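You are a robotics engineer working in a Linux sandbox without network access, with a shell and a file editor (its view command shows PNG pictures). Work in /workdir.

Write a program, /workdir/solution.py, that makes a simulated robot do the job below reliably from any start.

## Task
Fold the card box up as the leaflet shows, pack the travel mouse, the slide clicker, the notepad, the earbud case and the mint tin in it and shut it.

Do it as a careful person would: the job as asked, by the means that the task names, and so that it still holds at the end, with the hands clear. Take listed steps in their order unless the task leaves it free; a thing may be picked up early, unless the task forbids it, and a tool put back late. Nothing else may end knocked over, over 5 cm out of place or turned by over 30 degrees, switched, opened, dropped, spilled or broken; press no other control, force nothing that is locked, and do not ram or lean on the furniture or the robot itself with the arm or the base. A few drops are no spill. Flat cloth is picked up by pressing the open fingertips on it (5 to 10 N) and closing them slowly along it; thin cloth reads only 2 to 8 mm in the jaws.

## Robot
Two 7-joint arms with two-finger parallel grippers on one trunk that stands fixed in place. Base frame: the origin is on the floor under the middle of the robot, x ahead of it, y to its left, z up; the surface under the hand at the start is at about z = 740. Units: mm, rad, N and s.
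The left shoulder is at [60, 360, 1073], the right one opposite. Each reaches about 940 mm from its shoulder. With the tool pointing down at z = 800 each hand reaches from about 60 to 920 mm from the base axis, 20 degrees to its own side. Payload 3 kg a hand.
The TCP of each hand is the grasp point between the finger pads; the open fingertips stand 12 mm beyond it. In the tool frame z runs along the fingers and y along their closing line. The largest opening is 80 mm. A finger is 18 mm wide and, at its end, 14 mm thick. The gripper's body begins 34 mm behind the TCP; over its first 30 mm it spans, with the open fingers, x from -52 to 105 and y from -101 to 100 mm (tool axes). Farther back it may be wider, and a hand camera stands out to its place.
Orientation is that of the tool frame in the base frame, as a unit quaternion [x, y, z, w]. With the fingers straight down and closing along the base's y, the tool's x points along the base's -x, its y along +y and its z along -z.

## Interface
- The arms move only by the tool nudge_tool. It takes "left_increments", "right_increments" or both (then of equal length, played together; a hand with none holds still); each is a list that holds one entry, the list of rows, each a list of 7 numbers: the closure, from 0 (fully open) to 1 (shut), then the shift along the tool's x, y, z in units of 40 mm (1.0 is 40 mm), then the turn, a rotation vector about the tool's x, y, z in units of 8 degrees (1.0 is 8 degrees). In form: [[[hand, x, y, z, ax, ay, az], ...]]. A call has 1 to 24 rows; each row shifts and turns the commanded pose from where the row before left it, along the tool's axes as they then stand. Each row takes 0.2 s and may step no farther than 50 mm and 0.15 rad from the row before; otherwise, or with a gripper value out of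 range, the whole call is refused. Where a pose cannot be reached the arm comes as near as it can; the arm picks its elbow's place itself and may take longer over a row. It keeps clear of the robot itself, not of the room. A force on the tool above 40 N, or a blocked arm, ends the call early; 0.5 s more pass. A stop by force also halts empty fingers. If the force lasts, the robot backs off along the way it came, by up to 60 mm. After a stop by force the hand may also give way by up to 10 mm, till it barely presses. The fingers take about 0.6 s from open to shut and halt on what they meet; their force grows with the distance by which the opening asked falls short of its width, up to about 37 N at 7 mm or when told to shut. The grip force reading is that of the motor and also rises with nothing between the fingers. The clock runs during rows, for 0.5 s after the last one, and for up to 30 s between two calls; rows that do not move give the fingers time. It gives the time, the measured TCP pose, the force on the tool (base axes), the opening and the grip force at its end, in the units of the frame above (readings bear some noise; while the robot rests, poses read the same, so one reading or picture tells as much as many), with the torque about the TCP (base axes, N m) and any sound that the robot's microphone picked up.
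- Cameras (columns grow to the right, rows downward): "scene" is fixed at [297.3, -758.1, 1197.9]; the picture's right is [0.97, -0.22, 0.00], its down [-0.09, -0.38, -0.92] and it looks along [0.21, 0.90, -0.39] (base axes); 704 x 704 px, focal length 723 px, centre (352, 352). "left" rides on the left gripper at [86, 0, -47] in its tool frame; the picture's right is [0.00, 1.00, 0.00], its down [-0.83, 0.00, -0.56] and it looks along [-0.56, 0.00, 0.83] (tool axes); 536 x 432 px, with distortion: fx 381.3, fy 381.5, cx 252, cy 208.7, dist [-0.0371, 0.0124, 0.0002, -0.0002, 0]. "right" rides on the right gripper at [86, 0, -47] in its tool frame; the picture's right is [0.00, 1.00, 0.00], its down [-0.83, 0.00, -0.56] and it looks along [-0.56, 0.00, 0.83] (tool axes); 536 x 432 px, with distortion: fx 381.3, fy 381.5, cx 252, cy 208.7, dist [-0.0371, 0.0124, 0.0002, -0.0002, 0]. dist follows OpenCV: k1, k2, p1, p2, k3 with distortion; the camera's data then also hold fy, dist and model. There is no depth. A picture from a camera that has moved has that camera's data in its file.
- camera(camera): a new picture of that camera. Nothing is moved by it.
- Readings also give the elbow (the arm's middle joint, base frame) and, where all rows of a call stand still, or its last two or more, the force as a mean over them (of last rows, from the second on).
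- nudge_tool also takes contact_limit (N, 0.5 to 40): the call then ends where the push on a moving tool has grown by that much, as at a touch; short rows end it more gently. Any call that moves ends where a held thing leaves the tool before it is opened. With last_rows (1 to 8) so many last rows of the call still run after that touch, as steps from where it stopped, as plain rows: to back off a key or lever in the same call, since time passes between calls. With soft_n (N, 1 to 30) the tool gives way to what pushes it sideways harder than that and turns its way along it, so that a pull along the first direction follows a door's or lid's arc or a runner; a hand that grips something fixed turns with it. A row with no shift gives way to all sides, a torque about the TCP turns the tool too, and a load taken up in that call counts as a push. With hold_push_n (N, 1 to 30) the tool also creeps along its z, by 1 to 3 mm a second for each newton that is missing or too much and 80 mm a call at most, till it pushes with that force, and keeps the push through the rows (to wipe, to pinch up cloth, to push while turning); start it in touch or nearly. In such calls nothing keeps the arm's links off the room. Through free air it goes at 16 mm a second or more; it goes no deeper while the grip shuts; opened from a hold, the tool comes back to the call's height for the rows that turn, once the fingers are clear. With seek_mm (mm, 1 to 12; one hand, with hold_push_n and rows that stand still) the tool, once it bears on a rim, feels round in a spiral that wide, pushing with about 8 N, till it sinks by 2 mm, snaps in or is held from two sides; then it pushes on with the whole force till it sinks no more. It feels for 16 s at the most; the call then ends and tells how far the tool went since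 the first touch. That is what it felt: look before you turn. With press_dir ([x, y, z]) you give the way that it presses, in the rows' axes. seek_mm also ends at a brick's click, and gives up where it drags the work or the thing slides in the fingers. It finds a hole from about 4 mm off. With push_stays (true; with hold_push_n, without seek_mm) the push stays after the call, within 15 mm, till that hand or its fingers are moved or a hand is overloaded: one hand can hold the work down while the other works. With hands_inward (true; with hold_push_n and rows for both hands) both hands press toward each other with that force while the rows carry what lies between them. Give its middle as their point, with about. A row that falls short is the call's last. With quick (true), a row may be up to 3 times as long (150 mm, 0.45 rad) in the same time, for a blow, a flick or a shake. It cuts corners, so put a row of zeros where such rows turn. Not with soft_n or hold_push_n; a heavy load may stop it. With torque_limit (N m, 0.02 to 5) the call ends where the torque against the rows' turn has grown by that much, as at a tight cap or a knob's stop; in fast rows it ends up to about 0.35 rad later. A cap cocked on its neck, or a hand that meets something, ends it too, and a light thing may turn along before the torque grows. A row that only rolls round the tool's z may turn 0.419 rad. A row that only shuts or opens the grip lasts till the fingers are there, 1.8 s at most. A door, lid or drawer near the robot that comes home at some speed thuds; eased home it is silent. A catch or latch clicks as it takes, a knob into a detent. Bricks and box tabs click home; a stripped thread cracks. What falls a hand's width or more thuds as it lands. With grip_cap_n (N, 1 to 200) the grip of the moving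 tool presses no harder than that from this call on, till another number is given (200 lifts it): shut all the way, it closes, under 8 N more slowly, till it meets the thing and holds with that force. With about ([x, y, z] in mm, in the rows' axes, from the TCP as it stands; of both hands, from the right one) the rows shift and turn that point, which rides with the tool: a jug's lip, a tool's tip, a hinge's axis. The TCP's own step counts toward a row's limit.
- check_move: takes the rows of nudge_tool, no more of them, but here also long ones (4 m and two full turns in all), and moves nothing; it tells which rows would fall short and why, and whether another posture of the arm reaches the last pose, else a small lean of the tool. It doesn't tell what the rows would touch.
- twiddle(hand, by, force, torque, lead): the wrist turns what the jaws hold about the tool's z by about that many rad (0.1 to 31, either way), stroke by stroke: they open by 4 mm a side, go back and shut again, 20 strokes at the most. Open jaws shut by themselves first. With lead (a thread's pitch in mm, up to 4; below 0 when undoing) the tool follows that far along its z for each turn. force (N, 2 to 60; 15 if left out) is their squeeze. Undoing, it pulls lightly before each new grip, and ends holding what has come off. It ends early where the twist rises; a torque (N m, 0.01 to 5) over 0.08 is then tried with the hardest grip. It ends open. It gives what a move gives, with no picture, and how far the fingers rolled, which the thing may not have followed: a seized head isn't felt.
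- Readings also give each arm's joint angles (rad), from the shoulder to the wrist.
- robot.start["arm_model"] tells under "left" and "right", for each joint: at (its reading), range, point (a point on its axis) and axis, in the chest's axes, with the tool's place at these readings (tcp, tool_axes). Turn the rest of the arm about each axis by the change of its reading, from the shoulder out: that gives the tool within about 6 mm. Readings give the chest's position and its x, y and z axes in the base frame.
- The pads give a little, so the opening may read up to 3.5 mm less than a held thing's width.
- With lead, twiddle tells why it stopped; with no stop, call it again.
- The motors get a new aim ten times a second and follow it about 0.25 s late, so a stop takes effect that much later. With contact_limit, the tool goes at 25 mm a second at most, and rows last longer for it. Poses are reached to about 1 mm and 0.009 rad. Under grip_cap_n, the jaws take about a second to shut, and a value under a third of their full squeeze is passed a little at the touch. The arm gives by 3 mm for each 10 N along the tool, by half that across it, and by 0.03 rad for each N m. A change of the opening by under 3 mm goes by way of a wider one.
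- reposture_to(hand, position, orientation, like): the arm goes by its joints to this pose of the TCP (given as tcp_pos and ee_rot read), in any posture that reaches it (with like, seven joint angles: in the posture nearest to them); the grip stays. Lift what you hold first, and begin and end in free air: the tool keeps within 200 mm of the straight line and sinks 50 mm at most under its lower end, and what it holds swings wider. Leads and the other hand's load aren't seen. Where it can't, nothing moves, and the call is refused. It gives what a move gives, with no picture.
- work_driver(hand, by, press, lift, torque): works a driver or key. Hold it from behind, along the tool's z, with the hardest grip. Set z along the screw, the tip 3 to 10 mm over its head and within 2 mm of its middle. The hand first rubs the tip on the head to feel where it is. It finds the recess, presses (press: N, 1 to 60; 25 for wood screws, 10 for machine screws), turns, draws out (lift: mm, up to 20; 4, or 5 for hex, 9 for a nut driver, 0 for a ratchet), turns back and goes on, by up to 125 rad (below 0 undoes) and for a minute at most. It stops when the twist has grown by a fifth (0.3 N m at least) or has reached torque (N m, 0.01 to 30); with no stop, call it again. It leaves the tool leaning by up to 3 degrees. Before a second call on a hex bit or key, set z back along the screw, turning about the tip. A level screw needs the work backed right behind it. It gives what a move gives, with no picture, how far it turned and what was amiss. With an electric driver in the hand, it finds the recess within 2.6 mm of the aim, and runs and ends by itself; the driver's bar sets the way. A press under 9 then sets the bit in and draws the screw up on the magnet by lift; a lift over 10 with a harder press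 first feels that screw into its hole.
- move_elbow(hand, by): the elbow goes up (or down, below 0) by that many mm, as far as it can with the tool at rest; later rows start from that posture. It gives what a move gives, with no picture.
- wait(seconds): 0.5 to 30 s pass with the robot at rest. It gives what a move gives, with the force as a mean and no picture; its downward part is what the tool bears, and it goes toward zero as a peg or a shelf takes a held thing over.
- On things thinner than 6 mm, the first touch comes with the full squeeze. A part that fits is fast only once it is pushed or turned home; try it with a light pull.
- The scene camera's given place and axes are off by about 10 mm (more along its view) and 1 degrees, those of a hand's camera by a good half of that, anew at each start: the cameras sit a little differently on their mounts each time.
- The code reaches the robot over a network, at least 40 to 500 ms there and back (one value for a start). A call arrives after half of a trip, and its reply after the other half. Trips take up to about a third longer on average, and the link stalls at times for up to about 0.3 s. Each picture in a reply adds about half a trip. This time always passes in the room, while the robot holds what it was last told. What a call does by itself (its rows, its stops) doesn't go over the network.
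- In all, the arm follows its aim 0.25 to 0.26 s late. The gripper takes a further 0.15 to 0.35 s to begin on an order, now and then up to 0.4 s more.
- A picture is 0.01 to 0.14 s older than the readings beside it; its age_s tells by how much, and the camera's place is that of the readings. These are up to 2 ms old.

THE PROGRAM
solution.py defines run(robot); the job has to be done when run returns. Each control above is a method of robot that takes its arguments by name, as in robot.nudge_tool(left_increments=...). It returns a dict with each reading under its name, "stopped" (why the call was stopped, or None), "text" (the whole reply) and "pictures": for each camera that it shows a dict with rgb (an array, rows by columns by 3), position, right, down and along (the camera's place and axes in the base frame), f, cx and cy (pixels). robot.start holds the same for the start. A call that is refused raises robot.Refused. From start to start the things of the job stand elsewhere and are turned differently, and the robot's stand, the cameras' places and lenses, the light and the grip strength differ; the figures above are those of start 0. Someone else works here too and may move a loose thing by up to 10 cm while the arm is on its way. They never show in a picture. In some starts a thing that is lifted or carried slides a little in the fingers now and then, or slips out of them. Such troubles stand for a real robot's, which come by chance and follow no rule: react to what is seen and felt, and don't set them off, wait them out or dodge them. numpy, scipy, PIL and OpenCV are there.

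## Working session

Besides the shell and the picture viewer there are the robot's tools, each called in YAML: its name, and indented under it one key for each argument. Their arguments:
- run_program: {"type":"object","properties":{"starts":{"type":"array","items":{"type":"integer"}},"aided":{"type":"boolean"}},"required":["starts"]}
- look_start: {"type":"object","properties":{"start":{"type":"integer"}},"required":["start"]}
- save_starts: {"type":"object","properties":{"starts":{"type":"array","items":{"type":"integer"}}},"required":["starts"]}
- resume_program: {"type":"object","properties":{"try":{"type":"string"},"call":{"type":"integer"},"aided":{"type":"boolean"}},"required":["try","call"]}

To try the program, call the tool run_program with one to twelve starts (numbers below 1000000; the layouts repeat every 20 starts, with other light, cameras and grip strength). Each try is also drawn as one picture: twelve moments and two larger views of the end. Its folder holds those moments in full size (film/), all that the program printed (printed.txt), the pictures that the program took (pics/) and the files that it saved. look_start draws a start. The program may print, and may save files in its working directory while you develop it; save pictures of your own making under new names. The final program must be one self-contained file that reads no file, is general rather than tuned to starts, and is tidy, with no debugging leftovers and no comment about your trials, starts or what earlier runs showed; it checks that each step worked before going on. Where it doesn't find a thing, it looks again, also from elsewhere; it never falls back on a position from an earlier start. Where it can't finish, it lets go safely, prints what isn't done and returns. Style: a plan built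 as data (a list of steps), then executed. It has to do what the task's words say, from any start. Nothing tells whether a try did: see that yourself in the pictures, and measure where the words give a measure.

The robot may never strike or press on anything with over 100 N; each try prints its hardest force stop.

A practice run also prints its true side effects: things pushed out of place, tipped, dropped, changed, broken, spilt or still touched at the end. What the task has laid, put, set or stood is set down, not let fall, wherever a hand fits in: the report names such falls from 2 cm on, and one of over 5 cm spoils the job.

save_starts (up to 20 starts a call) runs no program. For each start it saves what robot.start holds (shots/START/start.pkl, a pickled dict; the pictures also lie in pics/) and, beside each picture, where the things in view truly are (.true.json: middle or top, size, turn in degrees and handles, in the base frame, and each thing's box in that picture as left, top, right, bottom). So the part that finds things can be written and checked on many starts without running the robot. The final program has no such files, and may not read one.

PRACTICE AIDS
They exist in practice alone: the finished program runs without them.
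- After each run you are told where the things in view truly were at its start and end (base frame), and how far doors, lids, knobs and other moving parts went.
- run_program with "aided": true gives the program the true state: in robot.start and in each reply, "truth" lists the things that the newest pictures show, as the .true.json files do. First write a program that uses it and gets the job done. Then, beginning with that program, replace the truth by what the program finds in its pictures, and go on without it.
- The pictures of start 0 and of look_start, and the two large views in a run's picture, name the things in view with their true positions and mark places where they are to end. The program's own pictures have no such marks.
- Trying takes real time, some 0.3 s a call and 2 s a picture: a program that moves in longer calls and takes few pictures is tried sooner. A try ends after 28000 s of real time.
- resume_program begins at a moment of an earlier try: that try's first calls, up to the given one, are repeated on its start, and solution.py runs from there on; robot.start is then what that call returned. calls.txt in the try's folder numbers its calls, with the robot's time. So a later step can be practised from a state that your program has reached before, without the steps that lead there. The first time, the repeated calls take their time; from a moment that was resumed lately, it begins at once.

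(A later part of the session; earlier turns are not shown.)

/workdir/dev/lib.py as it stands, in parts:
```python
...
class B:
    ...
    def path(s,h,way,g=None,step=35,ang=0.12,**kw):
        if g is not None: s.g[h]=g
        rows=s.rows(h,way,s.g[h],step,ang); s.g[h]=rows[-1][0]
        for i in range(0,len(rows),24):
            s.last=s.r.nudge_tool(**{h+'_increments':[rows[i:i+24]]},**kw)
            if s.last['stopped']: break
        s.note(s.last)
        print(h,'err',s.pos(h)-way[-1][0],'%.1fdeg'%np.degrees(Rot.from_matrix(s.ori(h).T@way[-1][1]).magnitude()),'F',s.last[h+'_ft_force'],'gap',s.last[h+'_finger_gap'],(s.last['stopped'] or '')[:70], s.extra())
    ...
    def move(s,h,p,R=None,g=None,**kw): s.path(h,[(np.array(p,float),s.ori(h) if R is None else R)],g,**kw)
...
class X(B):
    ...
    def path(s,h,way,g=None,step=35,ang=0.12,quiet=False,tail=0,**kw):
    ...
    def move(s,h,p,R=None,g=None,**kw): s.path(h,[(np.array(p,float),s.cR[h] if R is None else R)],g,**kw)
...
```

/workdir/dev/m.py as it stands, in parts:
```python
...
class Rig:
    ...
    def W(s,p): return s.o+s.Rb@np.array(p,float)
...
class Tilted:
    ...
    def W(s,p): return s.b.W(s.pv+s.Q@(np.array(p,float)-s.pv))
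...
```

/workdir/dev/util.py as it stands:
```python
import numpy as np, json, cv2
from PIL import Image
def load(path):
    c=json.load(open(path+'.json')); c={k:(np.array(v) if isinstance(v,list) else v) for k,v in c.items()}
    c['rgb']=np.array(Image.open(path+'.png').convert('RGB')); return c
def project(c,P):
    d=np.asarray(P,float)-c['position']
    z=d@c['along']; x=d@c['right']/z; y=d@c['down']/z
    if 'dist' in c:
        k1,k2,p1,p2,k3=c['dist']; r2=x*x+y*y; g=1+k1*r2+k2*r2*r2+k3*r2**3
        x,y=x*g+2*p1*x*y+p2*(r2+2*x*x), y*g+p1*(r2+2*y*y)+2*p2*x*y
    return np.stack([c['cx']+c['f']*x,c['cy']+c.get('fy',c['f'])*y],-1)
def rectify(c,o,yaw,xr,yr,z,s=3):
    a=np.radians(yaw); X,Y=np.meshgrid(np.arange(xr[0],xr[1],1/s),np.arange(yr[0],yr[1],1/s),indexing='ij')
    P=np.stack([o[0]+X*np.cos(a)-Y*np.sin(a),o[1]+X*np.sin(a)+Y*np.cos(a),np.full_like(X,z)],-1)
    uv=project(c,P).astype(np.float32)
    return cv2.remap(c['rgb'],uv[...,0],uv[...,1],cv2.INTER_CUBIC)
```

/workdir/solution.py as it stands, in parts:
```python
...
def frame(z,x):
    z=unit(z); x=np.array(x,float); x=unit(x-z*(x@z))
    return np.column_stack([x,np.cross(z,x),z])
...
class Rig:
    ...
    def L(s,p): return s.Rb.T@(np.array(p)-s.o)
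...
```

```bash
mkdir -p /workdir/src && cd /workdir && cat > src/a_base.py <<'E'
"""Fold the card box as its leaflet shows, pack five things in it and shut it.

Lengths are in mm and angles in degrees. The box frame has its origin on the table under the
middle of the box's floor, with Y toward the lid and X away from the robot.
"""
import re
from collections import namedtuple

import cv2
import numpy as np
from scipy.spatial.transform import Rotation

EX, EY, UP = np.eye(3)
TIP = 12.2                      # the fingertips stand this far beyond the TCP
FINGER = 8.5                    # half of a fingertip's width
CARD = 3.0
OPEN = 80.0
LENS = np.array([86.0, 0.0, -47.0])

Pose = namedtuple('Pose', 'p R gap', defaults=(None,))


class Hitch(Exception):
    """A step has not gone as planned."""


# ---------------------------------------------------------------- geometry

def sind(a):
    return np.sin(np.radians(a))


def cosd(a):
    return np.cos(np.radians(a))


def vec(x, y, z=0.0):
    return np.array([x, y, z], float)


def unit(v):
    return np.asarray(v, float) / np.linalg.norm(v)


def wrap(angle, period=360.0):
    return (angle + period / 2) % period - period / 2


def rot(axis, angle):
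    return Rotation.from_rotvec(unit(axis) * np.radians(angle)).as_matrix()


def rotvec(R):
    return Rotation.from_matrix(R).as_rotvec()


def from_rotvec(v):
    return Rotation.from_rotvec(v).as_matrix()


def tool(along, camera_side):
    """Tool axes with the fingers pointing `along` and the camera toward `camera_side`."""
    z = unit(along)
    x = unit(camera_side - z * (camera_side @ z))
    return np.column_stack([x, np.cross(z, x), z])


def downward(heading):
    """Fingers straight down; at heading 0 the camera is toward -x, at 90 toward -y."""
    return rot(UP, heading) @ tool(-UP, -EX)


def viewpoint(eye, heading, tilt):
    """The pose that puts the hand's camera at `eye`; at a tilt of 34 it looks straight down."""
    R = downward(heading) @ rot(EY, tilt)
    return Pose(eye - R @ LENS, R)


class Frame:
    """A place and three axes in the base frame."""

    def __init__(self, origin, axes):
        self.origin, self.axes = origin, axes

    def point(self, p):
        return self.origin + np.asarray(p, float) @ self.axes.T

    def local(self, p):
        return (p - self.origin) @ self.axes

    def pose(self, p, R, gap=None):
        return Pose(self.point(p), self.axes @ R, gap)

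    def local_pose(self, pose):
        return Pose(self.local(pose.p), self.axes.T @ pose.R)

    def tipped(self, axis, pivot, angle):
        Q = rot(axis, angle)
        return Frame(self.point(pivot - Q @ pivot), self.axes @ Q)


# ---------------------------------------------------------------- arms

class Rig:
    """The robot and its newest readings."""

    def __init__(self, robot):
        self.robot, self.last, self.sounds = robot, robot.start, []
        self.left, self.right = Arm(self, 'left'), Arm(self, 'right')

    def call(self, control, **arguments):
        try:
            reply = getattr(self.robot, control)(**arguments)
        except self.robot.Refused as refusal:
            raise Hitch(f'{control} was refused: {refusal}') from None
        self.last = {**self.last, **reply}
        self.sounds += re.findall(r'heard: (.*)', reply['text'])
        return reply

    def wait(self, seconds):
        self.call('wait', seconds=seconds)

    def play(self, ways, step=45.0, turn=8.0, rest=0, until_touch=None, **options):
        """Take each arm through its poses, all in time; tell whether a touch ended the move."""
        tracks = {arm: [] for arm in ways}
        ends = {arm: arm.aim for arm in ways}
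        for poses in zip(*ways.values()):
            legs = [(arm, ends[arm], pose, rotvec(ends[arm].R.T @ pose.R)) for arm, pose in zip(ways, poses)]
            count = max(int(np.ceil(max(1, np.linalg.norm(b.p - a.p) / step, np.degrees(np.linalg.norm(spin)) / turn)))
                        for _, a, b, spin in legs)
            for arm, a, b, spin in legs:
                gap = a.gap if b.gap is None else b.gap
                tracks[arm] += [Pose(a.p + (b.p - a.p) * u, a.R @ from_rotvec(spin * u), gap)
                                for u in np.arange(1, count + 1) / count]
                ends[arm] = tracks[arm][-1]
        for arm, track in tracks.items():
            track += [track[-1]] * rest
        if until_touch:
            options['contact_limit'] = until_touch
        for first in range(0, len(track), 24):
            parts = {arm: track[first:first + 24] for arm, track in tracks.items()}
            reply = self.call('nudge_tool', **options,
                              **{arm.side + '_increments': [arm.rows(part)] for arm, part in parts.items()})
            for arm, part in parts.items():
                arm.aim = part[-1]
            stopped = reply['stopped']
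            if stopped or 'out of reach' in reply['text']:
                self.left.sync(), self.right.sync()
            if stopped and 'left the tool' in stopped:
                row = first + int(re.search(r'row (\d+)', stopped).group(1))
                if row < len(track):
                    return self.play({arm: track[row:] for arm, track in tracks.items()}, step, turn, 0, until_touch, **options)
                return self.play({arm: [Pose(*track[-1])] for arm, track in tracks.items()}, step, turn, 0, until_touch, **options)
            if stopped and until_touch:
                return True
            if stopped:
                raise Hitch(stopped)
            if 'out of reach' in reply['text']:
                raise Hitch('a pose was out of reach')
        return False


class Arm:
    """One arm: its readings, the pose it was last given, and its moves."""

    def __init__(self, rig, side):
        self.rig, self.side = rig, side
        self.sign = 1 if side == 'left' else -1
        self.shoulder = vec(60, 360 * self.sign)
        self.aim = Pose(self.pos, self.ori, OPEN)

    def reading(self, name):
        return np.array(self.rig.last[f'{self.side}_{name}'], float)

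    pos = property(lambda self: self.reading('tcp_pos'))
    ori = property(lambda self: Rotation.from_quat(self.reading('ee_rot')).as_matrix())
    gap = property(lambda self: float(self.reading('finger_gap')))
    force = property(lambda self: self.reading('ft_force'))

    def sync(self):
        self.aim = Pose(self.pos, self.ori, self.aim.gap)

    def rows(self, track):
        rows, a = [], self.aim
        for b in track:
            row = [1 - b.gap / OPEN, *(a.R.T @ (b.p - a.p) / 40), *(np.degrees(rotvec(a.R.T @ b.R)) / 8)]
            rows.append([float(v) for v in row])
            a = b
        return rows

    def go(self, *way, **options):
        return self.rig.play({self: way}, **options)

    def shift(self, by, **options):
        return self.go(Pose(self.aim.p + by, self.aim.R), **options)

    def grip(self, gap, **options):
        self.go(self.aim._replace(gap=gap), **options)

    def heading(self, pose):
        """The pose's heading, counted within the range that the wrist can turn through."""
        reach = pose.p - self.shoulder
        bearing = np.degrees(np.arctan2(reach[1], reach[0]))
        heading = np.degrees(np.arctan2(pose.R[0, 1] - pose.R[1, 0], pose.R[1, 1] - pose.R[0, 0]) * -1)
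        heading = np.degrees(np.arctan2(-pose.R[0, 1] - pose.R[1, 0], pose.R[1, 1] - pose.R[0, 0]))
        return bearing - 45 * self.sign + wrap(heading - bearing + 45 * self.sign)

    def route(self, goal, height):
        """Up to `height`, across, and down to the goal."""
        here = self.aim
        start = vec(*here.p[:2], max(here.p[2], height))
        end = vec(*goal.p[:2], max(goal.p[2], height))
        h0, h1 = self.heading(here), self.heading(goal)
        lean0, lean1 = rotvec(downward(h0).T @ here.R), rotvec(downward(h1).T @ goal.R)
        way = [Pose(start, here.R)] if start[2] - here.p[2] > 3 else []
        way += [Pose(start + (end - start) * u, downward(h0 + (h1 - h0) * u) @ from_rotvec(lean0 + (lean1 - lean0) * u), goal.gap)
                for u in np.linspace(0, 1, int(abs(h1 - h0) / 30) + 2)[1:]]
        return way + [goal] * bool(end[2] - goal.p[2] > 1)

    def travel(self, goal, height=860.0):
        self.sync()
        self.go(*self.route(goal, height))
        self.sync()

    def park(self):
        self.travel(Pose(vec(420, 500, 1000) if self.sign > 0 else vec(400, -270, 1020), downward(0), OPEN))

    def picture(self):
        return self.rig.call('camera', camera=self.side)['pictures'][self.side]
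E
python - <<'E'
import re
s=open('/workdir/src/a_base.py').read()
s=s.replace("        heading = np.degrees(np.arctan2(pose.R[0, 1] - pose.R[1, 0], pose.R[1, 1] - pose.R[0, 0]) * -1)\n","")
open('/workdir/src/a_base.py','w').write(s)
exec(s)
class A(Arm):
    def __init__(s): s.sign=1; s.shoulder=vec(60,360)
for h in (0,-90,60,-170): print(A().heading(Pose(vec(500,200,800),downward(h)@rot(EY,25)@rot(EX,0))),A().heading(Pose(vec(500,200,800),downward(h)@rot(EY,-60))))
E
cat > dev/t_collect.py <<'E'

import pickle
def run(robot):
    rig=Rig(robot); L,R=rig.left,rig.right; T={}; shots=[]
    def note(r):
        for t in r.get('truth') or []: T[t['name']]=t
    note(robot.start); note(rig.call('camera',camera='scene'))
    def shot(a,tag):
        pic=a.picture(); note(rig.last); pic=dict(pic); pic['png']=cv2.imencode('.png',pic.pop('rgb'))[1]
        shots.append(dict(tag=tag,side=a.side,pic=pic,p=a.pos,R=a.ori,truth=dict(T),gap=a.gap))
    def view(a,tag,eye,h,t):
        try: a.travel(viewpoint(eye,h,t),940)
        except Hitch as e: print(tag,e,rig.last['text'][-400:])
        shot(a,tag)
    view(R,'R1',vec(490,-170,1170),0,30); view(L,'L1',vec(470,260,1170),0,28)
    b=T['card box']; c=vec(*b['centre'][:2])+rot(UP,b['yaw'])@vec(0,60)
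    R.park()
    view(L,'L2',c+vec(0,110,1060),-90,15); view(L,'L3',c+vec(-20,-90,1060),65,15); view(L,'L4',c+vec(-110,30,960),0,5); L.park()
    view(R,'R2',c+vec(0,-190,1040),90,15); view(R,'R3',c+vec(-110,-80,1020),15,10); view(R,'R4',c+vec(70,-110,1020),165,15); view(R,'R5',c+vec(0,-270,950),90,5)
    for n,turn in (('travel mouse',0),('slide clicker',0),('notepad',0),('earbud case',90),('mint tin',90)):
        t=T[n]; h=wrap(t['yaw']+turn-90-60,180)+60
        try: R.travel(Pose(vec(*t['centre'][:2],935),downward(h),80),935)
        except Hitch as e: print(n,e)
        shot(R,'hi '+n)
        if t['centre'][1]>T['blue bag roll']['centre'][1]+150:
            R.shift(-UP*110); shot(R,'lo '+n)
    pickle.dump(shots,open('shots.pkl','wb')); print(rig.last['t'])
E
cat src/a_base.py dev/t_collect.py > solution.py
```

```text
-1.4210854715202004e-14 -1.4210854715202004e-14
-89.99999999999999 -89.99999999999999
59.999999999999986 59.999999999999986
-170.0 -170.0
```

run_program:
  starts: [22,32,9]
  aided: true

```text
start 22: the program ran to its end; ended at 47 s after 35 calls; force stops 0; side effects: none; picture: runs/052_start22/film.png
truly, at the start (base frame, mm): card box middle [589.0, 266.0, 741.0], turned -25.0 degrees; travel mouse middle [456.0, -20.0, 754.0], turned 1.0 degrees; card box inside top [590.0, 268.0, 743.0], turned -25.0 degrees; slide clicker middle [491.0, -183.0, 749.0], turned 109.0 degrees; notepad middle [629.0, -151.0, 750.0], turned -101.0 degrees; earbud case middle [726.0, -125.0, 751.0], turned -173.0 degrees; mint tin middle [665.0, -5.0, 749.0], turned 152.0 degrees; black bag roll middle [600.0, -275.0, 822.0], turned -90.0 degrees; card box left side middle [479.0, 317.0, 741.0], turned to 0.0 degrees (shut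 90.0, open 0.0); card box left front ear middle [434.0, 220.0, 741.0], turned to -0.0 degrees (shut 90.0, open 0.0); green bag roll middle [695.0, -275.0, 822.0], turned -90.0 degrees; blue bag roll middle [505.0, -275.0, 822.0], turned -90.0 degrees; card box front wall middle [544.0, 170.0, 741.0], turned to -0.0 degrees (shut 90.0, open 0.0); card box wall top middle [532.0, 144.0, 741.0], turned to -0.0 degrees (shut 90.0, open 0.0); card box left back ear middle [524.0, 413.0, 741.0], turned to 0.0 degrees (shut 90.0, open 0.0); card box inner wall middle [521.0, 120.0, 741.0], turned to -0.0 degrees (shut 90.0, open 0.0)
truly, at the end (base frame, mm): card box middle [589.0, 266.0, 741.0], turned -25.0 degrees; travel mouse middle [495.0, -94.0, 754.0], turned 5.0 degrees; card box inside top [590.0, 268.0, 743.0], turned -25.0 degrees; slide clicker middle [491.0, -183.0, 749.0], turned 109.0 degrees; notepad middle [629.0, -151.0, 750.0], turned -101.0 degrees; earbud case middle [726.0, -125.0, 751.0], turned -173.0 degrees; mint tin middle [665.0, -5.0, 749.0], turned 152.0 degrees; card box right front ear middle [653.0, 118.0, 741.0], turned to -0.0 degrees (shut 90.0, open 0.0); card box inner wall middle [521.0, 120.0, 741.0], turned to -0.0 degrees (shut 90.0, open 0.0); card box wall top middle [532.0, 144.0, 741.0], turned to -0.0 degrees (shut 90.0, open 0.0); card box front wall middle [544.0, 170.0, 741.0], turned to -0.0 degrees (shut 90.0, open 0.0); card box right side middle [699.0, 215.0, 741.0], turned to 0.0 degrees (shut 90.0, open 0.0); box leaflet middle [883.0, 140.0, 873.0], turned -93.0 degrees; green bag roll middle [695.0, -275.0, 822.0], turned -90.0 degrees; black bag roll middle [600.0, -275.0, 822.0], turned -90.0 degrees; card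 box left back ear middle [524.0, 413.0, 741.0], turned to 0.0 degrees (shut 90.0, open 0.0)
truly, parts that move: card box left side turns from 90 (shut) to 0 (open) degrees: 0 at the start, 0 to 0 on the way, 0 at the end; card box left front ear turns from 90 (shut) to 0 (open) degrees: -0 at the start, -0 to -0 on the way, -0 at the end; card box front wall turns from 90 (shut) to 0 (open) degrees: -0 at the start, -0 to -0 on the way, -0 at the end; card box wall top turns from 90 (shut) to 0 (open) degrees: -0 at the start, -0 to -0 on the way, -0 at the end; card box left back ear turns from 90 (shut) to 0 (open) degrees: 0 at the start, 0 to 0 on the way, 0 at the end; card box inner wall turns from 90 (shut) to 0 (open) degrees: -0 at the start, -0 to -0 on the way, -0 at the end; card box back wall turns from 90 (shut) to 0 (open) degrees: -0 at the start, -0 to -0 on the way, -0 at the end; card box lid turns from 90 (shut) to 0 (open) degrees: 0 at the start, 0 to 0 on the way, 0 at the end
R2 a pose was out of reach ght_joint angles: [0.752, 1.152, 0.239, 0.469, -0.365, 1.728, -0.618]
right_elbow: [280.7, -124.2, 1128.8]
right hand out of reach, approached as far as the arm can: row 12 (row 12: the arm is stretched; short by 35.0 mm and 0.105 rad)
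right joints allow a turn about the tool's z of: [2.793, -2.967]
chest position: [-0.1, 0.0, 1073.0]
chest axes: [[1.0, 0.0, 0.0], [0.0, 1.0, 0.0], [0.0, 0.0, 1.0]]
R3 a pose was out of reach 
right_joint angles: [0.752, 1.15, 0.241, 0.475, -0.363, 1.728, -0.597]
right_elbow: [280.7, -127.4, 1125.8]
right hand out of reach, approached as far as the arm can: row 1 (row 1: the arm is stretched; short by 10.0 mm and 0.122 rad)
right joints allow a turn about the tool's z of: [2.793, -2.967]
chest position: [-0.1, 0.0, 1073.0]
chest axes: [[1.0, 0.0, 0.0], [0.0, 1.0, 0.0], [0.0, 0.0, 1.0]]
46.4

start 32: the program ran to its end; ended at 67 s after 40 calls; force stops 0; side effects: none; picture: runs/052_start32/film.png
truly, at the start (base frame, mm): card box middle [441.0, 241.0, 741.0], turned 15.0 degrees; travel mouse middle [337.0, -82.0, 754.0], turned -136.0 degrees; card box inside top [441.0, 243.0, 743.0], turned 15.0 degrees; slide clicker middle [501.0, -197.0, 749.0], turned -113.0 degrees; notepad middle [504.0, 13.0, 750.0], turned 161.0 degrees; earbud case middle [408.0, 13.0, 751.0], turned 2.0 degrees; mint tin middle [294.0, 25.0, 749.0], turned -91.0 degrees; green bag roll middle [545.0, -275.0, 822.0], turned -90.0 degrees; box leaflet middle [719.0, 137.0, 873.0], turned -97.0 degrees; card box right side middle [559.0, 272.0, 741.0], turned to 0.0 degrees (shut 90.0, open 0.0); card box right back ear middle [531.0, 374.0, 741.0], turned to 0.0 degrees (shut 90.0, open 0.0); black bag roll middle [450.0, -275.0, 822.0], turned -90.0 degrees; card box right front ear middle [586.0, 168.0, 741.0], turned to -0.0 degrees (shut 90.0, open 0.0); card box back wall middle [414.0, 344.0, 741.0], turned to -0.0 degrees (shut 90.0, open 0.0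); card box front wall middle [468.0, 138.0, 741.0], turned to -0.0 degrees (shut 90.0, open 0.0); card box right lid wing middle [495.0, 473.0, 741.0], turned to 0.0 degrees (shut 90.0, open 0.0)
truly, at the end (base frame, mm): card box middle [441.0, 241.0, 741.0], turned 15.0 degrees; travel mouse middle [337.0, -82.0, 754.0], turned -136.0 degrees; card box inside top [441.0, 243.0, 743.0], turned 15.0 degrees; slide clicker middle [501.0, -197.0, 749.0], turned -113.0 degrees; notepad middle [504.0, 13.0, 750.0], turned 161.0 degrees; earbud case middle [408.0, 13.0, 751.0], turned 2.0 degrees; mint tin middle [294.0, 25.0, 749.0], turned -91.0 degrees; card box left front ear middle [352.0, 106.0, 741.0], turned to -0.0 degrees (shut 90.0, open 0.0); card box left side middle [324.0, 210.0, 741.0], turned to 0.0 degrees (shut 90.0, open 0.0); card box inner wall middle [483.0, 85.0, 741.0], turned to 0.0 degrees (shut 90.0, open 0.0); card box wall top middle [476.0, 111.0, 741.0], turned to -0.0 degrees (shut 90.0, open 0.0); card box front wall middle [468.0, 138.0, 741.0], turned to -0.0 degrees (shut 90.0, open 0.0); card box lid flap middle [364.0, 535.0, 741.0], turned to 0.0 degrees (shut 90.0, open 0.0); card box lid middle [389.0, 441.0, 741.0], turned to 0.0 degrees (shut 90.0, open 0.0); card box right lid wing middle [495.0, 473.0, 741.0], turned to 0.0 degrees (shut 90.0, open 0.0); card box left back ear middle [297.0, 312.0, 741.0], turned to 0.0 degrees (shut 90.0, open 0.0)
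truly, parts that move: card box right side turns from 90 (shut) to 0 (open) degrees: 0 at the start, 0 to 0 on the way, 0 at the end; card box right back ear turns from 90 (shut) to 0 (open) degrees: 0 at the start, 0 to 0 on the way, 0 at the end; card box right front ear turns from 90 (shut) to 0 (open) degrees: -0 at the start, -0 to -0 on the way, -0 at the end; card box back wall turns from 90 (shut) to 0 (open) degrees: -0 at the start, -0 to -0 on the way, -0 at the end; card box front wall turns from 90 (shut) to 0 (open) degrees: -0 at the start, -0 to -0 on the way, -0 at the end; card box right lid wing turns from 90 (shut) to 0 (open) degrees: 0 at the start, 0 to 0 on the way, 0 at the end; card box lid turns from 90 (shut) to 0 (open) degrees: 0 at the start, 0 to 0 on the way, 0 at the end; card box left back ear turns from 90 (shut) to 0 (open) degrees: 0 at the start, 0 to 0 on the way, 0 at the end
66.0

start 9: the program ran to its end; ended at 57 s after 35 calls; force stops 0; side effects: none; picture: runs/052_start9/film.png
truly, at the start (base frame, mm): card box middle [511.0, 232.0, 741.0], turned 30.0 degrees; travel mouse middle [440.0, -66.0, 754.0], turned 73.0 degrees; card box inside top [510.0, 234.0, 743.0], turned 30.0 degrees; slide clicker middle [630.0, -68.0, 749.0], turned 24.0 degrees; notepad middle [509.0, -196.0, 750.0], turned -55.0 degrees; earbud case middle [711.0, -244.0, 751.0], turned -139.0 degrees; mint tin middle [602.0, -227.0, 749.0], turned -158.0 degrees; black bag roll middle [550.0, -325.0, 822.0], turned -90.0 degrees; blue bag roll middle [455.0, -325.0, 822.0], turned -90.0 degrees; green bag roll middle [645.0, -325.0, 822.0], turned -90.0 degrees; card box back wall middle [458.0, 325.0, 741.0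], turned to -0.0 degrees (shut 90.0, open 0.0); rod middle [550.0, -414.0, 760.0], turned -90.0 degrees; card box left side middle [406.0, 172.0, 741.0], turned to 0.0 degrees (shut 90.0, open 0.0); card box front wall middle [564.0, 140.0, 741.0], turned to -0.0 degrees (shut 90.0, open 0.0); card box right side middle [616.0, 293.0, 741.0], turned to 0.0 degrees (shut 90.0, open 0.0); card box left back ear middle [353.0, 264.0, 741.0], turned to 0.0 degrees (shut 90.0, open 0.0)
truly, at the end (base frame, mm): card box middle [511.0, 232.0, 741.0], turned 30.0 degrees; travel mouse middle [440.0, -66.0, 754.0], turned 73.0 degrees; card box inside top [510.0, 234.0, 743.0], turned 30.0 degrees; slide clicker middle [630.0, -68.0, 749.0], turned 24.0 degrees; notepad middle [509.0, -196.0, 750.0], turned -55.0 degrees; earbud case middle [711.0, -244.0, 751.0], turned -139.0 degrees; mint tin middle [602.0, -227.0, 749.0], turned -158.0 degrees; green bag roll middle [645.0, -325.0, 822.0], turned -90.0 degrees; black bag roll middle [550.0, -325.0, 822.0], turned -90.0 degrees; blue bag roll middle [455.0, -325.0, 822.0], turned -90.0 degrees; rod middle [550.0, -414.0, 760.0], turned -90.0 degrees; card box lid flap middle [360.0, 496.0, 741.0], turned to 0.0 degrees (shut 90.0, open 0.0); card box lid middle [408.0, 412.0, 741.0], turned to 0.0 degrees (shut 90.0, open 0.0); card box right lid wing middle [502.0, 470.0, 741.0], turned to 0.0 degrees (shut 90.0, open 0.0); rod middle [550.0, -454.0, 760.0], turned -90.0 degrees; rod rest middle [550.0, -455.0, 751.0], turned 0.0 degrees
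truly, parts that move: card box back wall turns from 90 (shut) to 0 (open) degrees: -0 at the start, -0 to -0 on the way, -0 at the end; card box left side turns from 90 (shut) to 0 (open) degrees: 0 at the start, 0 to 0 on the way, 0 at the end; card box front wall turns from 90 (shut) to 0 (open) degrees: -0 at the start, -0 to -0 on the way, -0 at the end; card box right side turns from 90 (shut) to 0 (open) degrees: 0 at the start, 0 to 0 on the way, 0 at the end; card box left back ear turns from 90 (shut) to 0 (open) degrees: 0 at the start, 0 to 0 on the way, 0 at the end; card box wall top turns from 90 (shut) to 0 (open) degrees: -0 at the start, -0 to -0 on the way, -0 at the end; card box right back ear turns from 90 (shut) to 0 (open) degrees: 0 at the start, 0 to 0 on the way, 0 at the end; card box left front ear turns from 90 (shut) to 0 (open) degrees: -0 at the start, -0 to -0 on the way, -0 at the end
56.8
```

```bash
cd /workdir; ls runs | tail -3; ls runs/052*/ runs/052*/pics | head -30
```

```text
052_start22
052_start32
052_start9
runs/052_start22/:
calls.txt
film
film.png
pics
printed.txt
shots.pkl
solution.py

runs/052_start22/pics:
000_left.json
000_left.png
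000_right.json
000_right.png
000_scene.json
000_scene.png
001_scene.json
001_scene.png
003_right.json
003_right.png
005_left.json
005_left.png
009_left.json
009_left.png
012_left.json
012_left.png
014_left.json
014_left.png
018_right.json
018_right.png
```

```bash
cd /workdir; cat > dev/sheet.py <<'E'
import sys,pickle,cv2,numpy as np
from PIL import Image
def load(path):
    S=pickle.load(open(path,'rb'))
    for s in S: s['pic']['rgb']=cv2.imdecode(s['pic']['png'],1)
    return S
def sheet(ims,out,cols=3,scale=1,labels=None):
    ims=[cv2.resize(i,None,fx=scale,fy=scale,interpolation=cv2.INTER_AREA if scale<1 else cv2.INTER_CUBIC) for i in ims]
    h,w=ims[0].shape[:2]; rows=(len(ims)+cols-1)//cols; W=np.zeros((rows*h,cols*w,3),np.uint8)
    for k,i in enumerate(ims):
        if labels: i=cv2.putText(i.copy(),labels[k],(4,14),0,.45,(255,255,0),1)
        W[k//cols*h:k//cols*h+h,k%cols*w:k%cols*w+w]=i
    Image.fromarray(W).save(out)
if __name__=='__main__':
    S=load(sys.argv[1]); a,b=int(sys.argv[2]),int(sys.argv[3]); sc=float(sys.argv[4]) if len(sys.argv)>4 else 1
    sheet([s['pic']['rgb'] for s in S[a:b]],'pics/t.png',int(3/sc),sc,['%d %s'%(a+k,s['tag']) for k,s in enumerate(S[a:b])])
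E
python dev/sheet.py runs/052_start22/shots.pkl 0 16 0.75; python - <<'E'
import sys; sys.path.insert(0,'/workdir/dev')
from sheet import *
for s in load('/workdir/runs/052_start22/shots.pkl'): print(s['tag'],s['p'],s['truth']['travel mouse']['centre'])
print({k:v for k,v in s['pic'].items() if k not in('rgb','png')})
E
```

```text
R1 [ 541.4 -170.  1087.3] [456.0, -20.0, 754.0]
L1 [ 524.4  260.7 1088.7] [456.0, -20.0, 754.0]
L2 [614.3 358.4 993.4] [456.0, -20.0, 754.0]
L3 [623.7 295.7 992.6] [456.0, -20.0, 754.0]
L4 [585.9 350.2 905.1] [456.0, -20.0, 754.0]
R2 [601.1 169.8 976. ] [456.0, -20.0, 754.0]
R3 [600.  169.9 975.3] [456.0, -20.0, 754.0]
R4 [615.  227.9 952.4] [456.0, -20.0, 754.0]
R5 [614.7 132.2 894.2] [456.0, -20.0, 754.0]
hi travel mouse [456.2 -20.2 936. ] [456.0, -20.0, 754.0]
lo travel mouse [456.7 -19.  824.9] [495.0, -94.0, 754.0]
hi slide clicker [ 490.1 -184.   934.9] [495.0, -94.0, 754.0]
hi notepad [ 628.8 -151.   935.4] [495.0, -94.0, 754.0]
hi earbud case [ 724.5 -124.8  935.9] [495.0, -94.0, 754.0]
hi mint tin [664.1  -4.9 934.2] [495.0, -94.0, 754.0]
lo mint tin [664.8  -5.9 824.7] [495.0, -94.0, 754.0]
{'position': array([588.3,  35.1, 871. ]), 'right': array([0.468 , 0.8837, 0.0025]), 'down': array([ 0.7279, -0.3871,  0.566 ]), 'along': array([ 0.5011, -0.2632, -0.8244]), 'f': 381.3, 'cx': 252.0, 'cy': 208.7, 'fy': 381.5, 'dist': array([-0.0371,  0.0124,  0.0002, -0.0002,  0.    ]), 'model': 'radial', 'age_s': 0.03}
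```

View /workdir/pics/t.png

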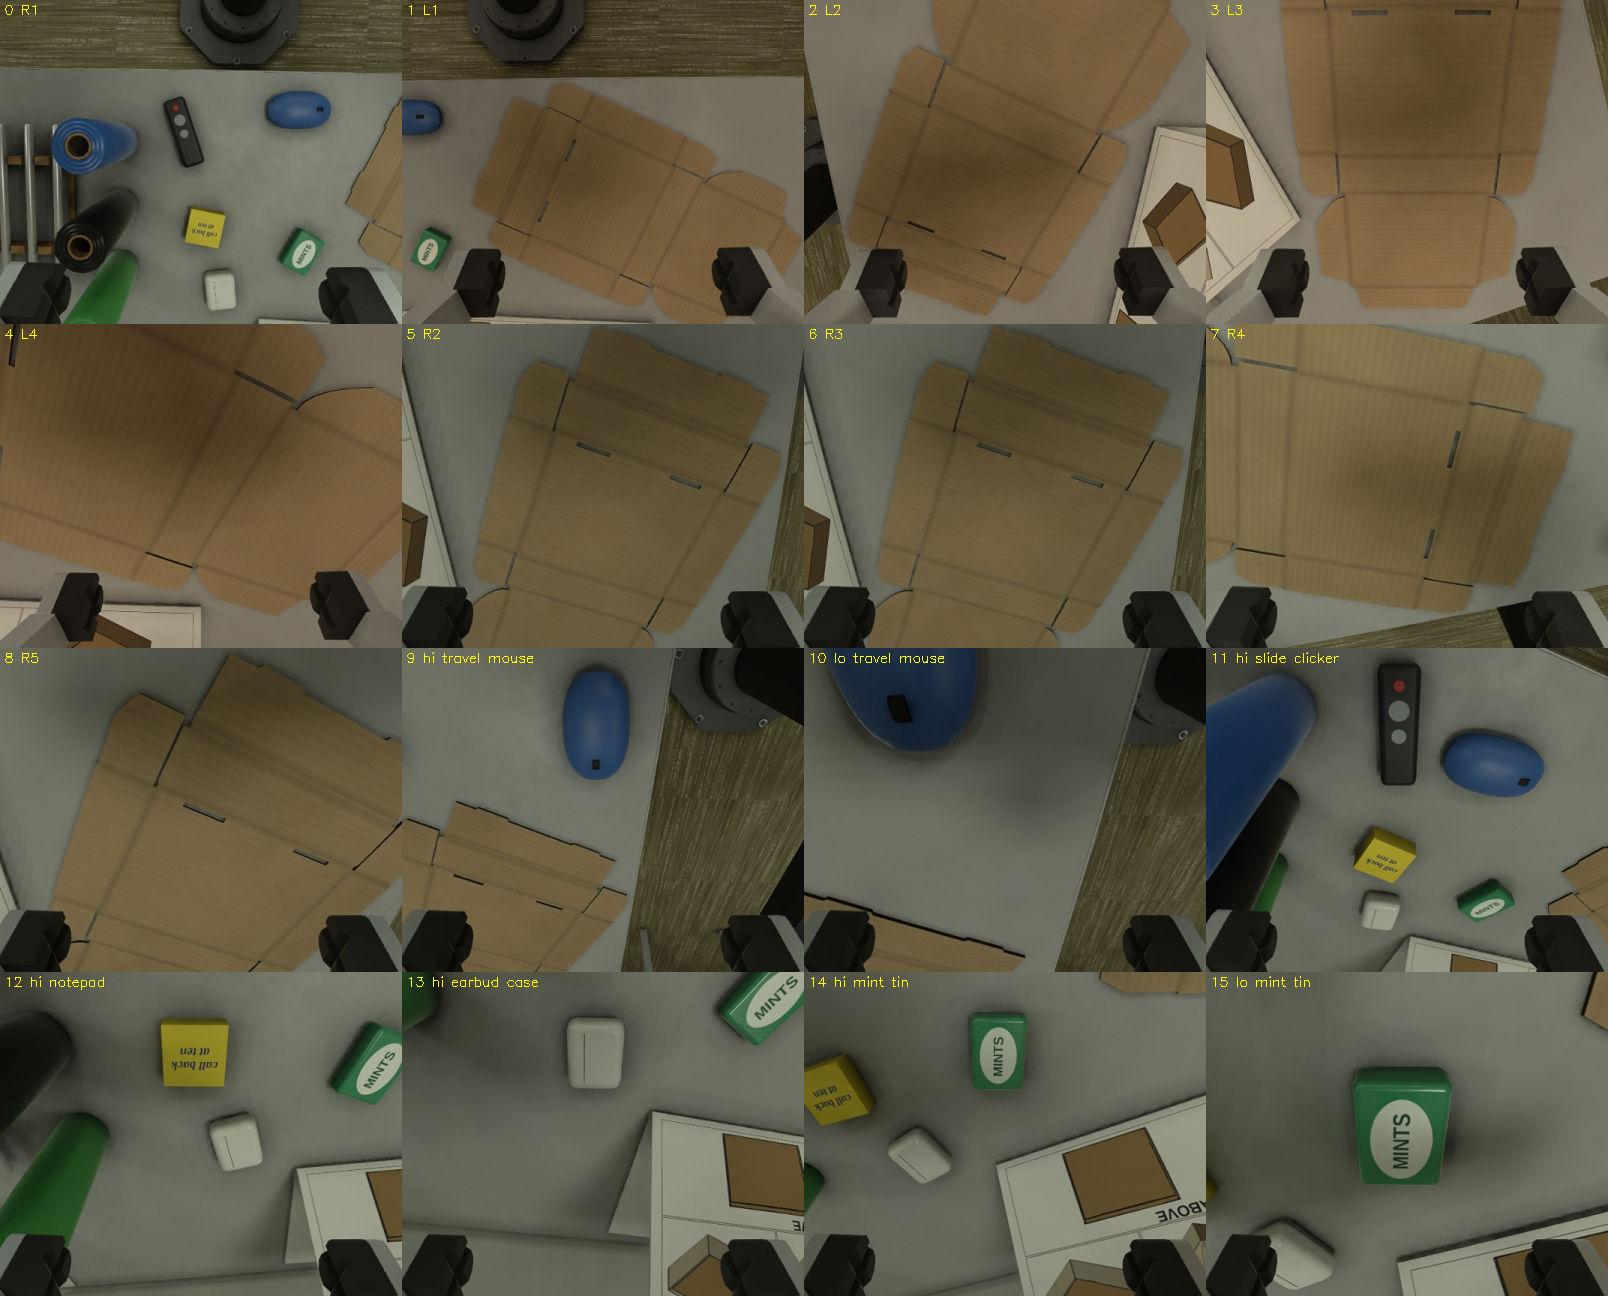

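```bash
cd /workdir; cat > /tmp/a.py <<'E'
import sys; sys.path.insert(0,'dev')
from sheet import *; from util import *
S=load if 0 else None
import sheet as sh
S=sh.load('runs/052_start22/shots.pkl')
ims=[]
for k,xr,yr in ((5,(-155,155),(-195,40)),(3,(-155,155),(95,330))):
    s=S[k]; b=s['truth']['card box']; im=rectify(s['pic'],b['centre'],b['yaw'],xr,yr,743,3.4)
    im=np.clip(im*1.5,0,255).astype(np.uint8)
    for x in range(-150,151,25): cv2.line(im,(0,int((x-xr[0])*3.4)),(8,int((x-xr[0])*3.4)),(255,0,0)); cv2.putText(im,str(x),(10,int((x-xr[0])*3.4)+4),0,.4,(255,255,0))
    for y in range(yr[0]//25*25+25,yr[1],25): cv2.line(im,(int((y-yr[0])*3.4),0),(int((y-yr[0])*3.4),8),(255,0,0)); cv2.putText(im,str(y),(int((y-yr[0])*3.4)-10,20),0,.4,(255,255,0))
    ims.append(im)
Image.fromarray(np.hstack(ims)).save('pics/t.png')
E
python /tmp/a.py
```

```text
(no output)
```

View /workdir/pics/t.png

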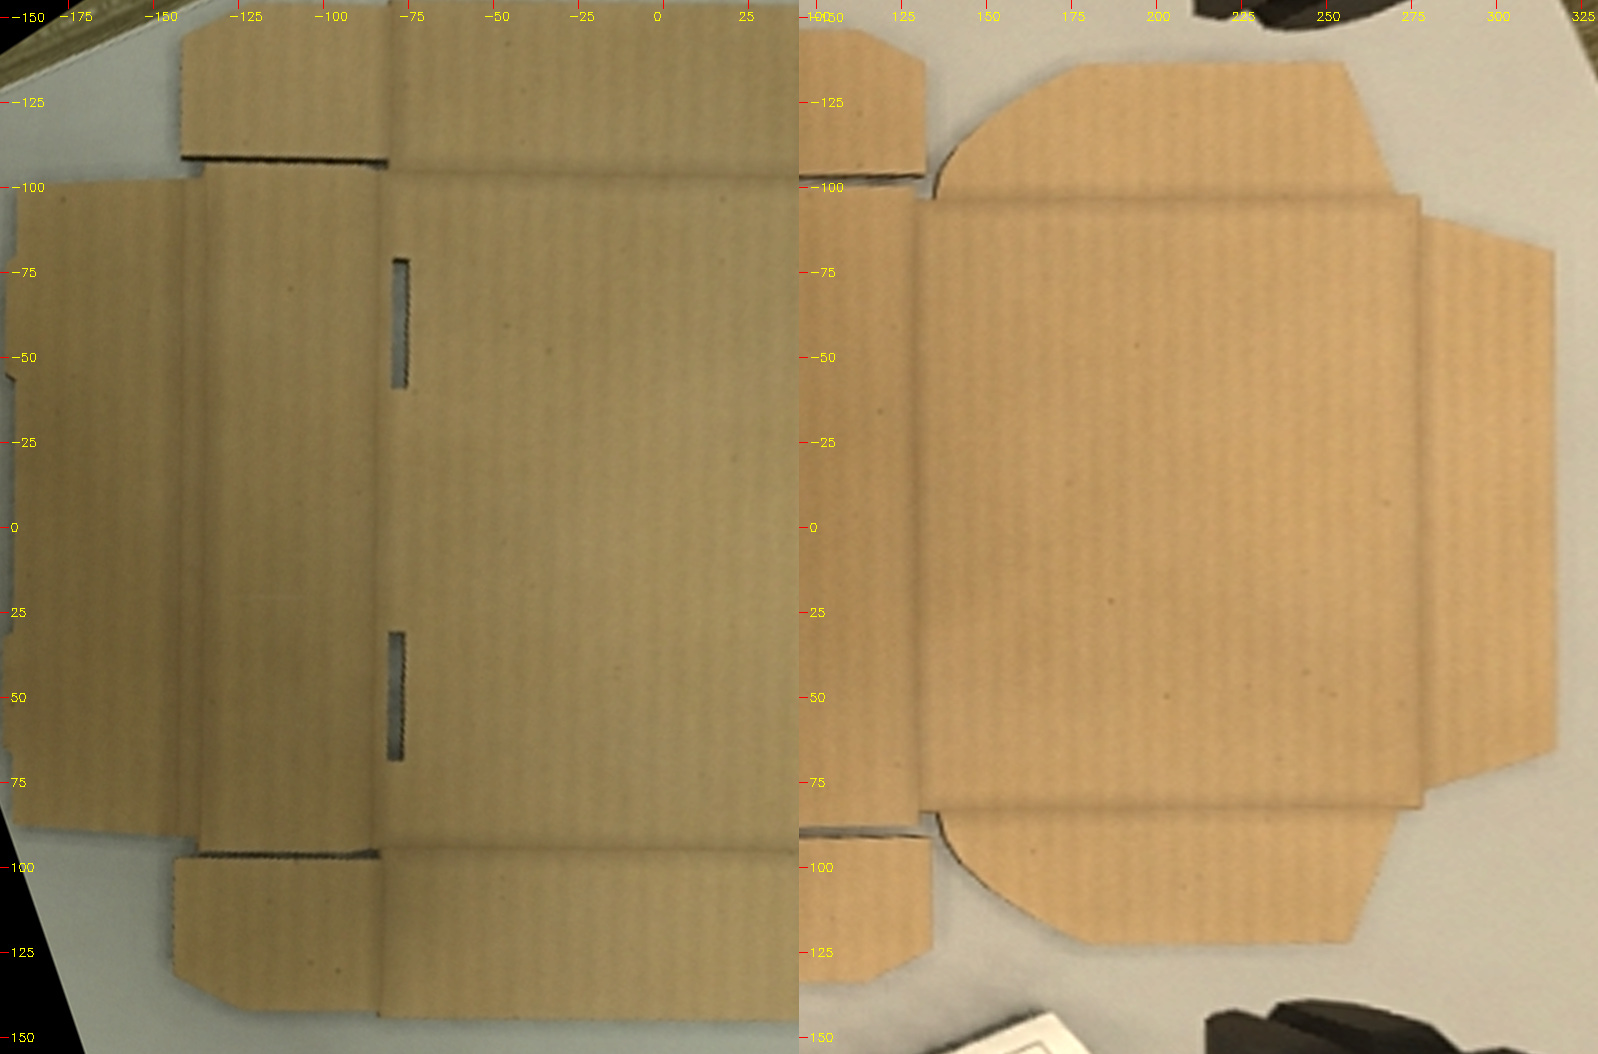

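```bash
cd /workdir; cat > /tmp/a.py <<'E'
import sys,json,glob; sys.path.insert(0,'dev')
import sheet as sh, numpy as np, cv2
from util import *
np.set_printoptions(precision=2,suppress=True,linewidth=200)
def col(pic,P):
    uv=project(pic,P).round().astype(int); ok=(uv[:,0]>3)&(uv[:,0]<532)&(uv[:,1]>3)&(uv[:,1]<330)
    if ok.sum()<3: return None
    im=cv2.blur(pic['rgb'].astype(np.float32),(3,3)); return np.median(im[uv[ok,1],uv[ok,0]],0)
ch=lambda c:np.log([c[0]/c[1],c[2]/c[1]])
for r in sorted(glob.glob('runs/052*')):
    S=sh.load(r+'/shots.pkl')
    for s in S[:2]:
        T=s['truth']; b=np.array(T['card box']['centre']); e=T['blue bag roll']['centre'][0]-100
        g=np.random.default_rng(0).uniform(-1,1,(300,3))*[1,1,0]
        t=col(s['pic'],np.array([e+150,b[1]-250,740])+g*[140,100,0]); c=col(s['pic'],b+g*[140,190,0]); f=col(s['pic'],np.array([e-60,0,740])+g*[30,300,0])
        print(r[-7:],s['tag'],'table',t,ch(t),'card',c,None if c is None else ch(c)-ch(t),'floor',f,ch(f)-ch(t))
        if s['tag']=='R1':
            print('    ',[(n[:5],col(s['pic'],np.array(T[n]['centre'])+[0,0,10]+g*15).round().tolist(),(ch(col(s['pic'],np.array(T[n]['centre'])+[0,0,10]+g*15))-ch(t)).round(2).tolist()) for n in ('travel mouse','slide clicker','notepad','earbud case','mint tin')])
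ims=[]
for s in range(20):
    for h in ('left','right'): ims.append(load(f'shots/{s}/pics/000_{h}')['rgb'])
sh.sheet(ims,'pics/t.png',8,0.37)
E
python /tmp/a.py
```

```text
start22 R1 table [123.39 126.22 111.89] [-0.02 -0.12] card [122.89 107.56  72.78] [ 0.16 -0.27] floor [74.22 70.22 47.  ] [ 0.08 -0.28]Traceback (most recent call last):
  File "/tmp/a.py", line 18, in <module>
    print('    ',[(n[:5],col(s['pic'],np.array(T[n]['centre'])+[0,0,10]+g*15).round().tolist(),(ch(col(s['pic'],np.array(T[n]['centre'])+[0,0,10]+g*15))-ch(t)).round(2).tolist()) for n in ('travel mouse','slide clicker','notepad','earbud case','mint tin')])
                         ^^^^^^^^^^^^^^^^^^^^^^^^^^^^^^^^^^^^^^^^^^^^^^^^^^^^^^^^^^
AttributeError: 'NoneType' object has no attribute 'round'
```

View /workdir/pics/t.png

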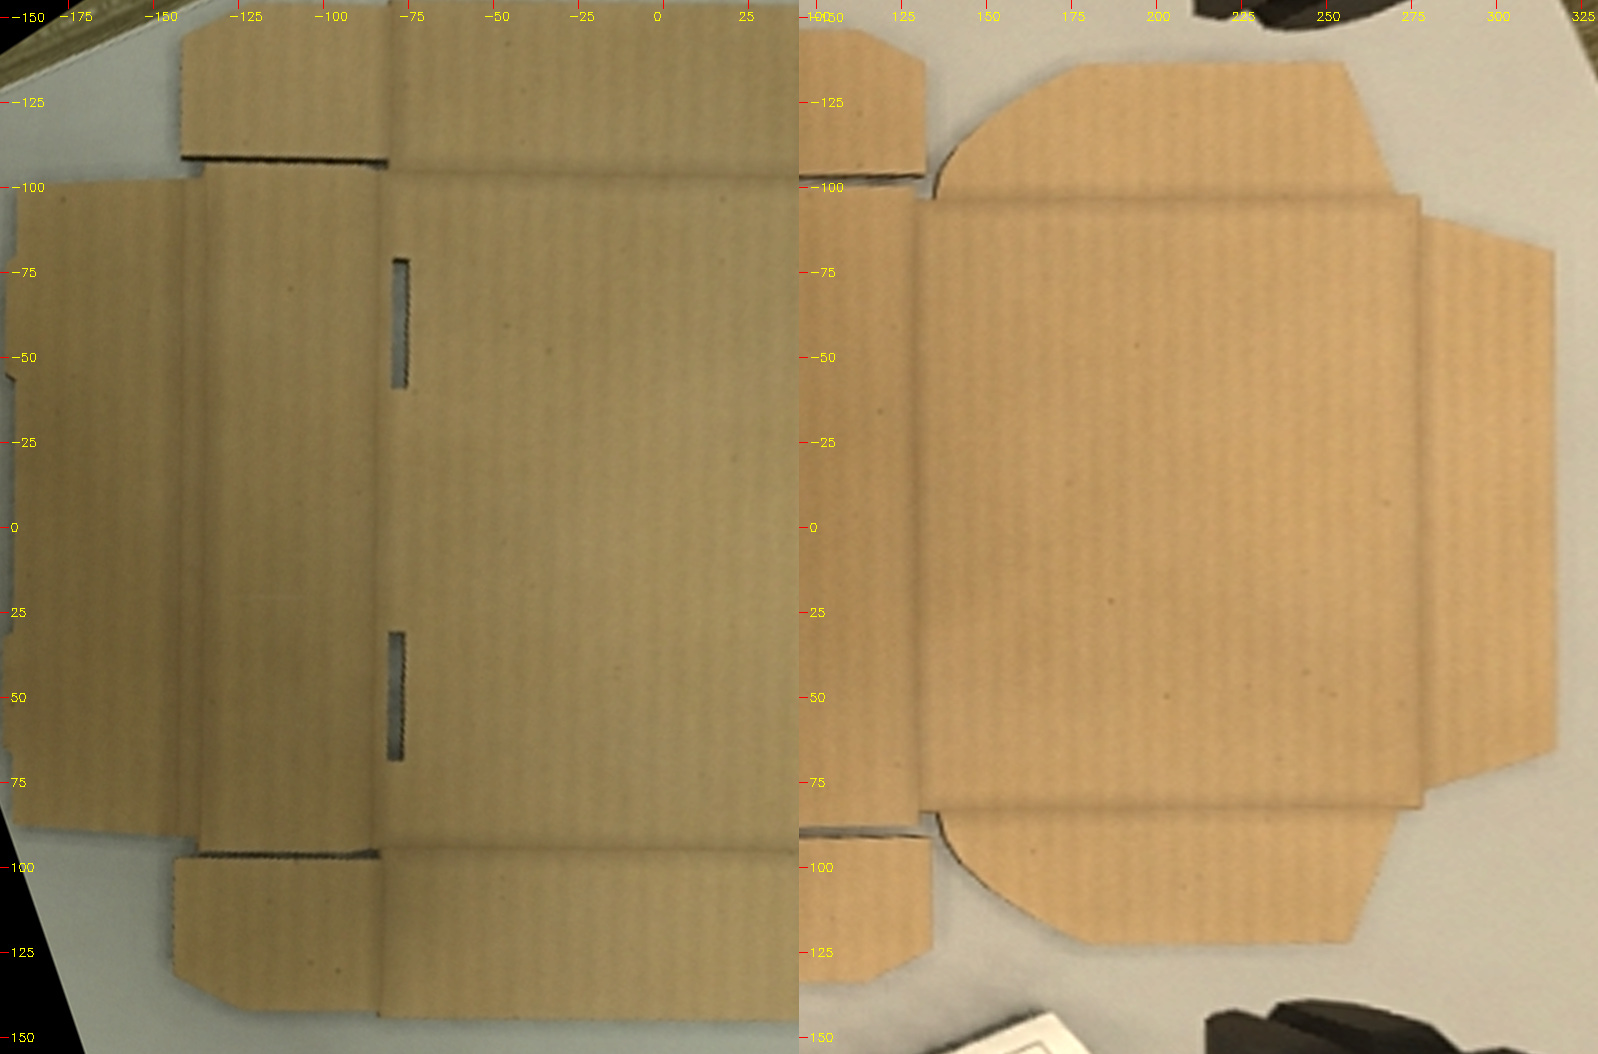

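```bash
cd /workdir; sed -i 's/uv\[:,1\]<330/uv[:,1]<425/' /tmp/a.py; python /tmp/a.py
```

```text
start22 R1 table [123.   125.83 111.33] [-0.02 -0.12] card [122.94 108.72  73.72] [ 0.15 -0.27] floor [74.22 70.22 47.  ] [ 0.08 -0.28]
     [('trave', [57.0, 82.0, 111.0], [-0.3400000035762787, 0.4300000071525574]), ('slide', [45.0, 46.0, 41.0], [-0.009999999776482582, 0.0]), ('notep', [160.0, 151.0, 53.0], [0.09000000357627869, -0.9300000071525574]), ('earbu', [168.0, 170.0, 149.0], [0.009999999776482582, -0.009999999776482582]), ('mint ', [147.0, 162.0, 137.0], [-0.07999999821186066, -0.05000000074505806])]
start22 L1 table [101.11  94.56  81.22] [ 0.07 -0.15] card [107.72  86.5   56.11] [ 0.15 -0.28] floor [54.83 50.   34.78] [ 0.03 -0.21]Traceback (most recent call last):
  File "/tmp/a.py", line 16, in <module>
    print(r[-7:],s['tag'],'table',t,ch(t),'card',c,None if c is None else ch(c)-ch(t),'floor',f,ch(f)-ch(t))
                                                                                                ~~^^^
  File "/tmp/a.py", line 9, in <lambda>
    ch=lambda c:np.log([c[0]/c[1],c[2]/c[1]])
                        ~^^^
TypeError: 'NoneType' object is not subscriptable
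```

```bash
cd /workdir; sed -i 's/if ok.sum()<3: return None/if ok.sum()<3: return np.ones(3)/; s/astype(np.float32),(3,3)); return np.median(im\[uv\[ok,1\],uv\[ok,0\]\],0)/astype(float),(3,3)); return np.median(im[uv[ok,1],uv[ok,0]],0)/' /tmp/a.py; python /tmp/a.py
```

```text
start22 R1 table [123.   125.83 111.33] [-0.02 -0.12] card [122.94 108.72  73.72] [ 0.15 -0.27] floor [74.22 70.22 47.  ] [ 0.08 -0.28]
     [('trave', [57.0, 82.0, 111.0], [-0.34, 0.43]), ('slide', [45.0, 46.0, 41.0], [-0.01, 0.0]), ('notep', [160.0, 151.0, 53.0], [0.09, -0.93]), ('earbu', [168.0, 170.0, 149.0], [0.01, -0.01]), ('mint ', [147.0, 162.0, 137.0], [-0.08, -0.05])]
start22 L1 table [101.11  94.56  81.22] [ 0.07 -0.15] card [107.72  86.5   56.11] [ 0.15 -0.28] floor [54.83 50.   34.78] [ 0.03 -0.21]
start32 R1 table [115.22 111.89  95.  ] [ 0.03 -0.16] card [108.78  89.78  55.89] [ 0.16 -0.31] floor [1. 1. 1.] [-0.03  0.16]
     [('trave', [61.0, 81.0, 107.0], [-0.32, 0.44]), ('slide', [47.0, 46.0, 40.0], [-0.02, 0.01]), ('notep', [173.0, 155.0, 54.0], [0.08, -0.89]), ('earbu', [172.0, 166.0, 144.0], [0.0, 0.02]), ('mint ', [158.0, 169.0, 140.0], [-0.1, -0.02])]
start32 L1 table [98.33 96.22 74.  ] [ 0.02 -0.26] card [97.39 85.11 54.83] [ 0.11 -0.18] floor [1. 1. 1.] [-0.02  0.26]
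_start9 R1 table [115.89 110.44  92.67] [ 0.05 -0.18] card [108.22  88.    56.  ] [ 0.16 -0.28] floor [56.89 52.89 37.33] [ 0.02 -0.17]
     [('trave', [59.0, 76.0, 96.0], [-0.3, 0.41]), ('slide', [50.0, 48.0, 39.0], [0.01, -0.02]), ('notep', [141.0, 125.0, 39.0], [0.07, -1.0]), ('earbu', [150.0, 143.0, 119.0], [0.0, -0.01]), ('mint ', [91.0, 102.0, 75.0], [-0.16, -0.13])]
_start9 L1 table [106.    99.67  84.78] [ 0.06 -0.16] card [93.89 73.83 43.72] [ 0.18 -0.36] floor [50.67 46.78 36.56] [ 0.02 -0.08]
```

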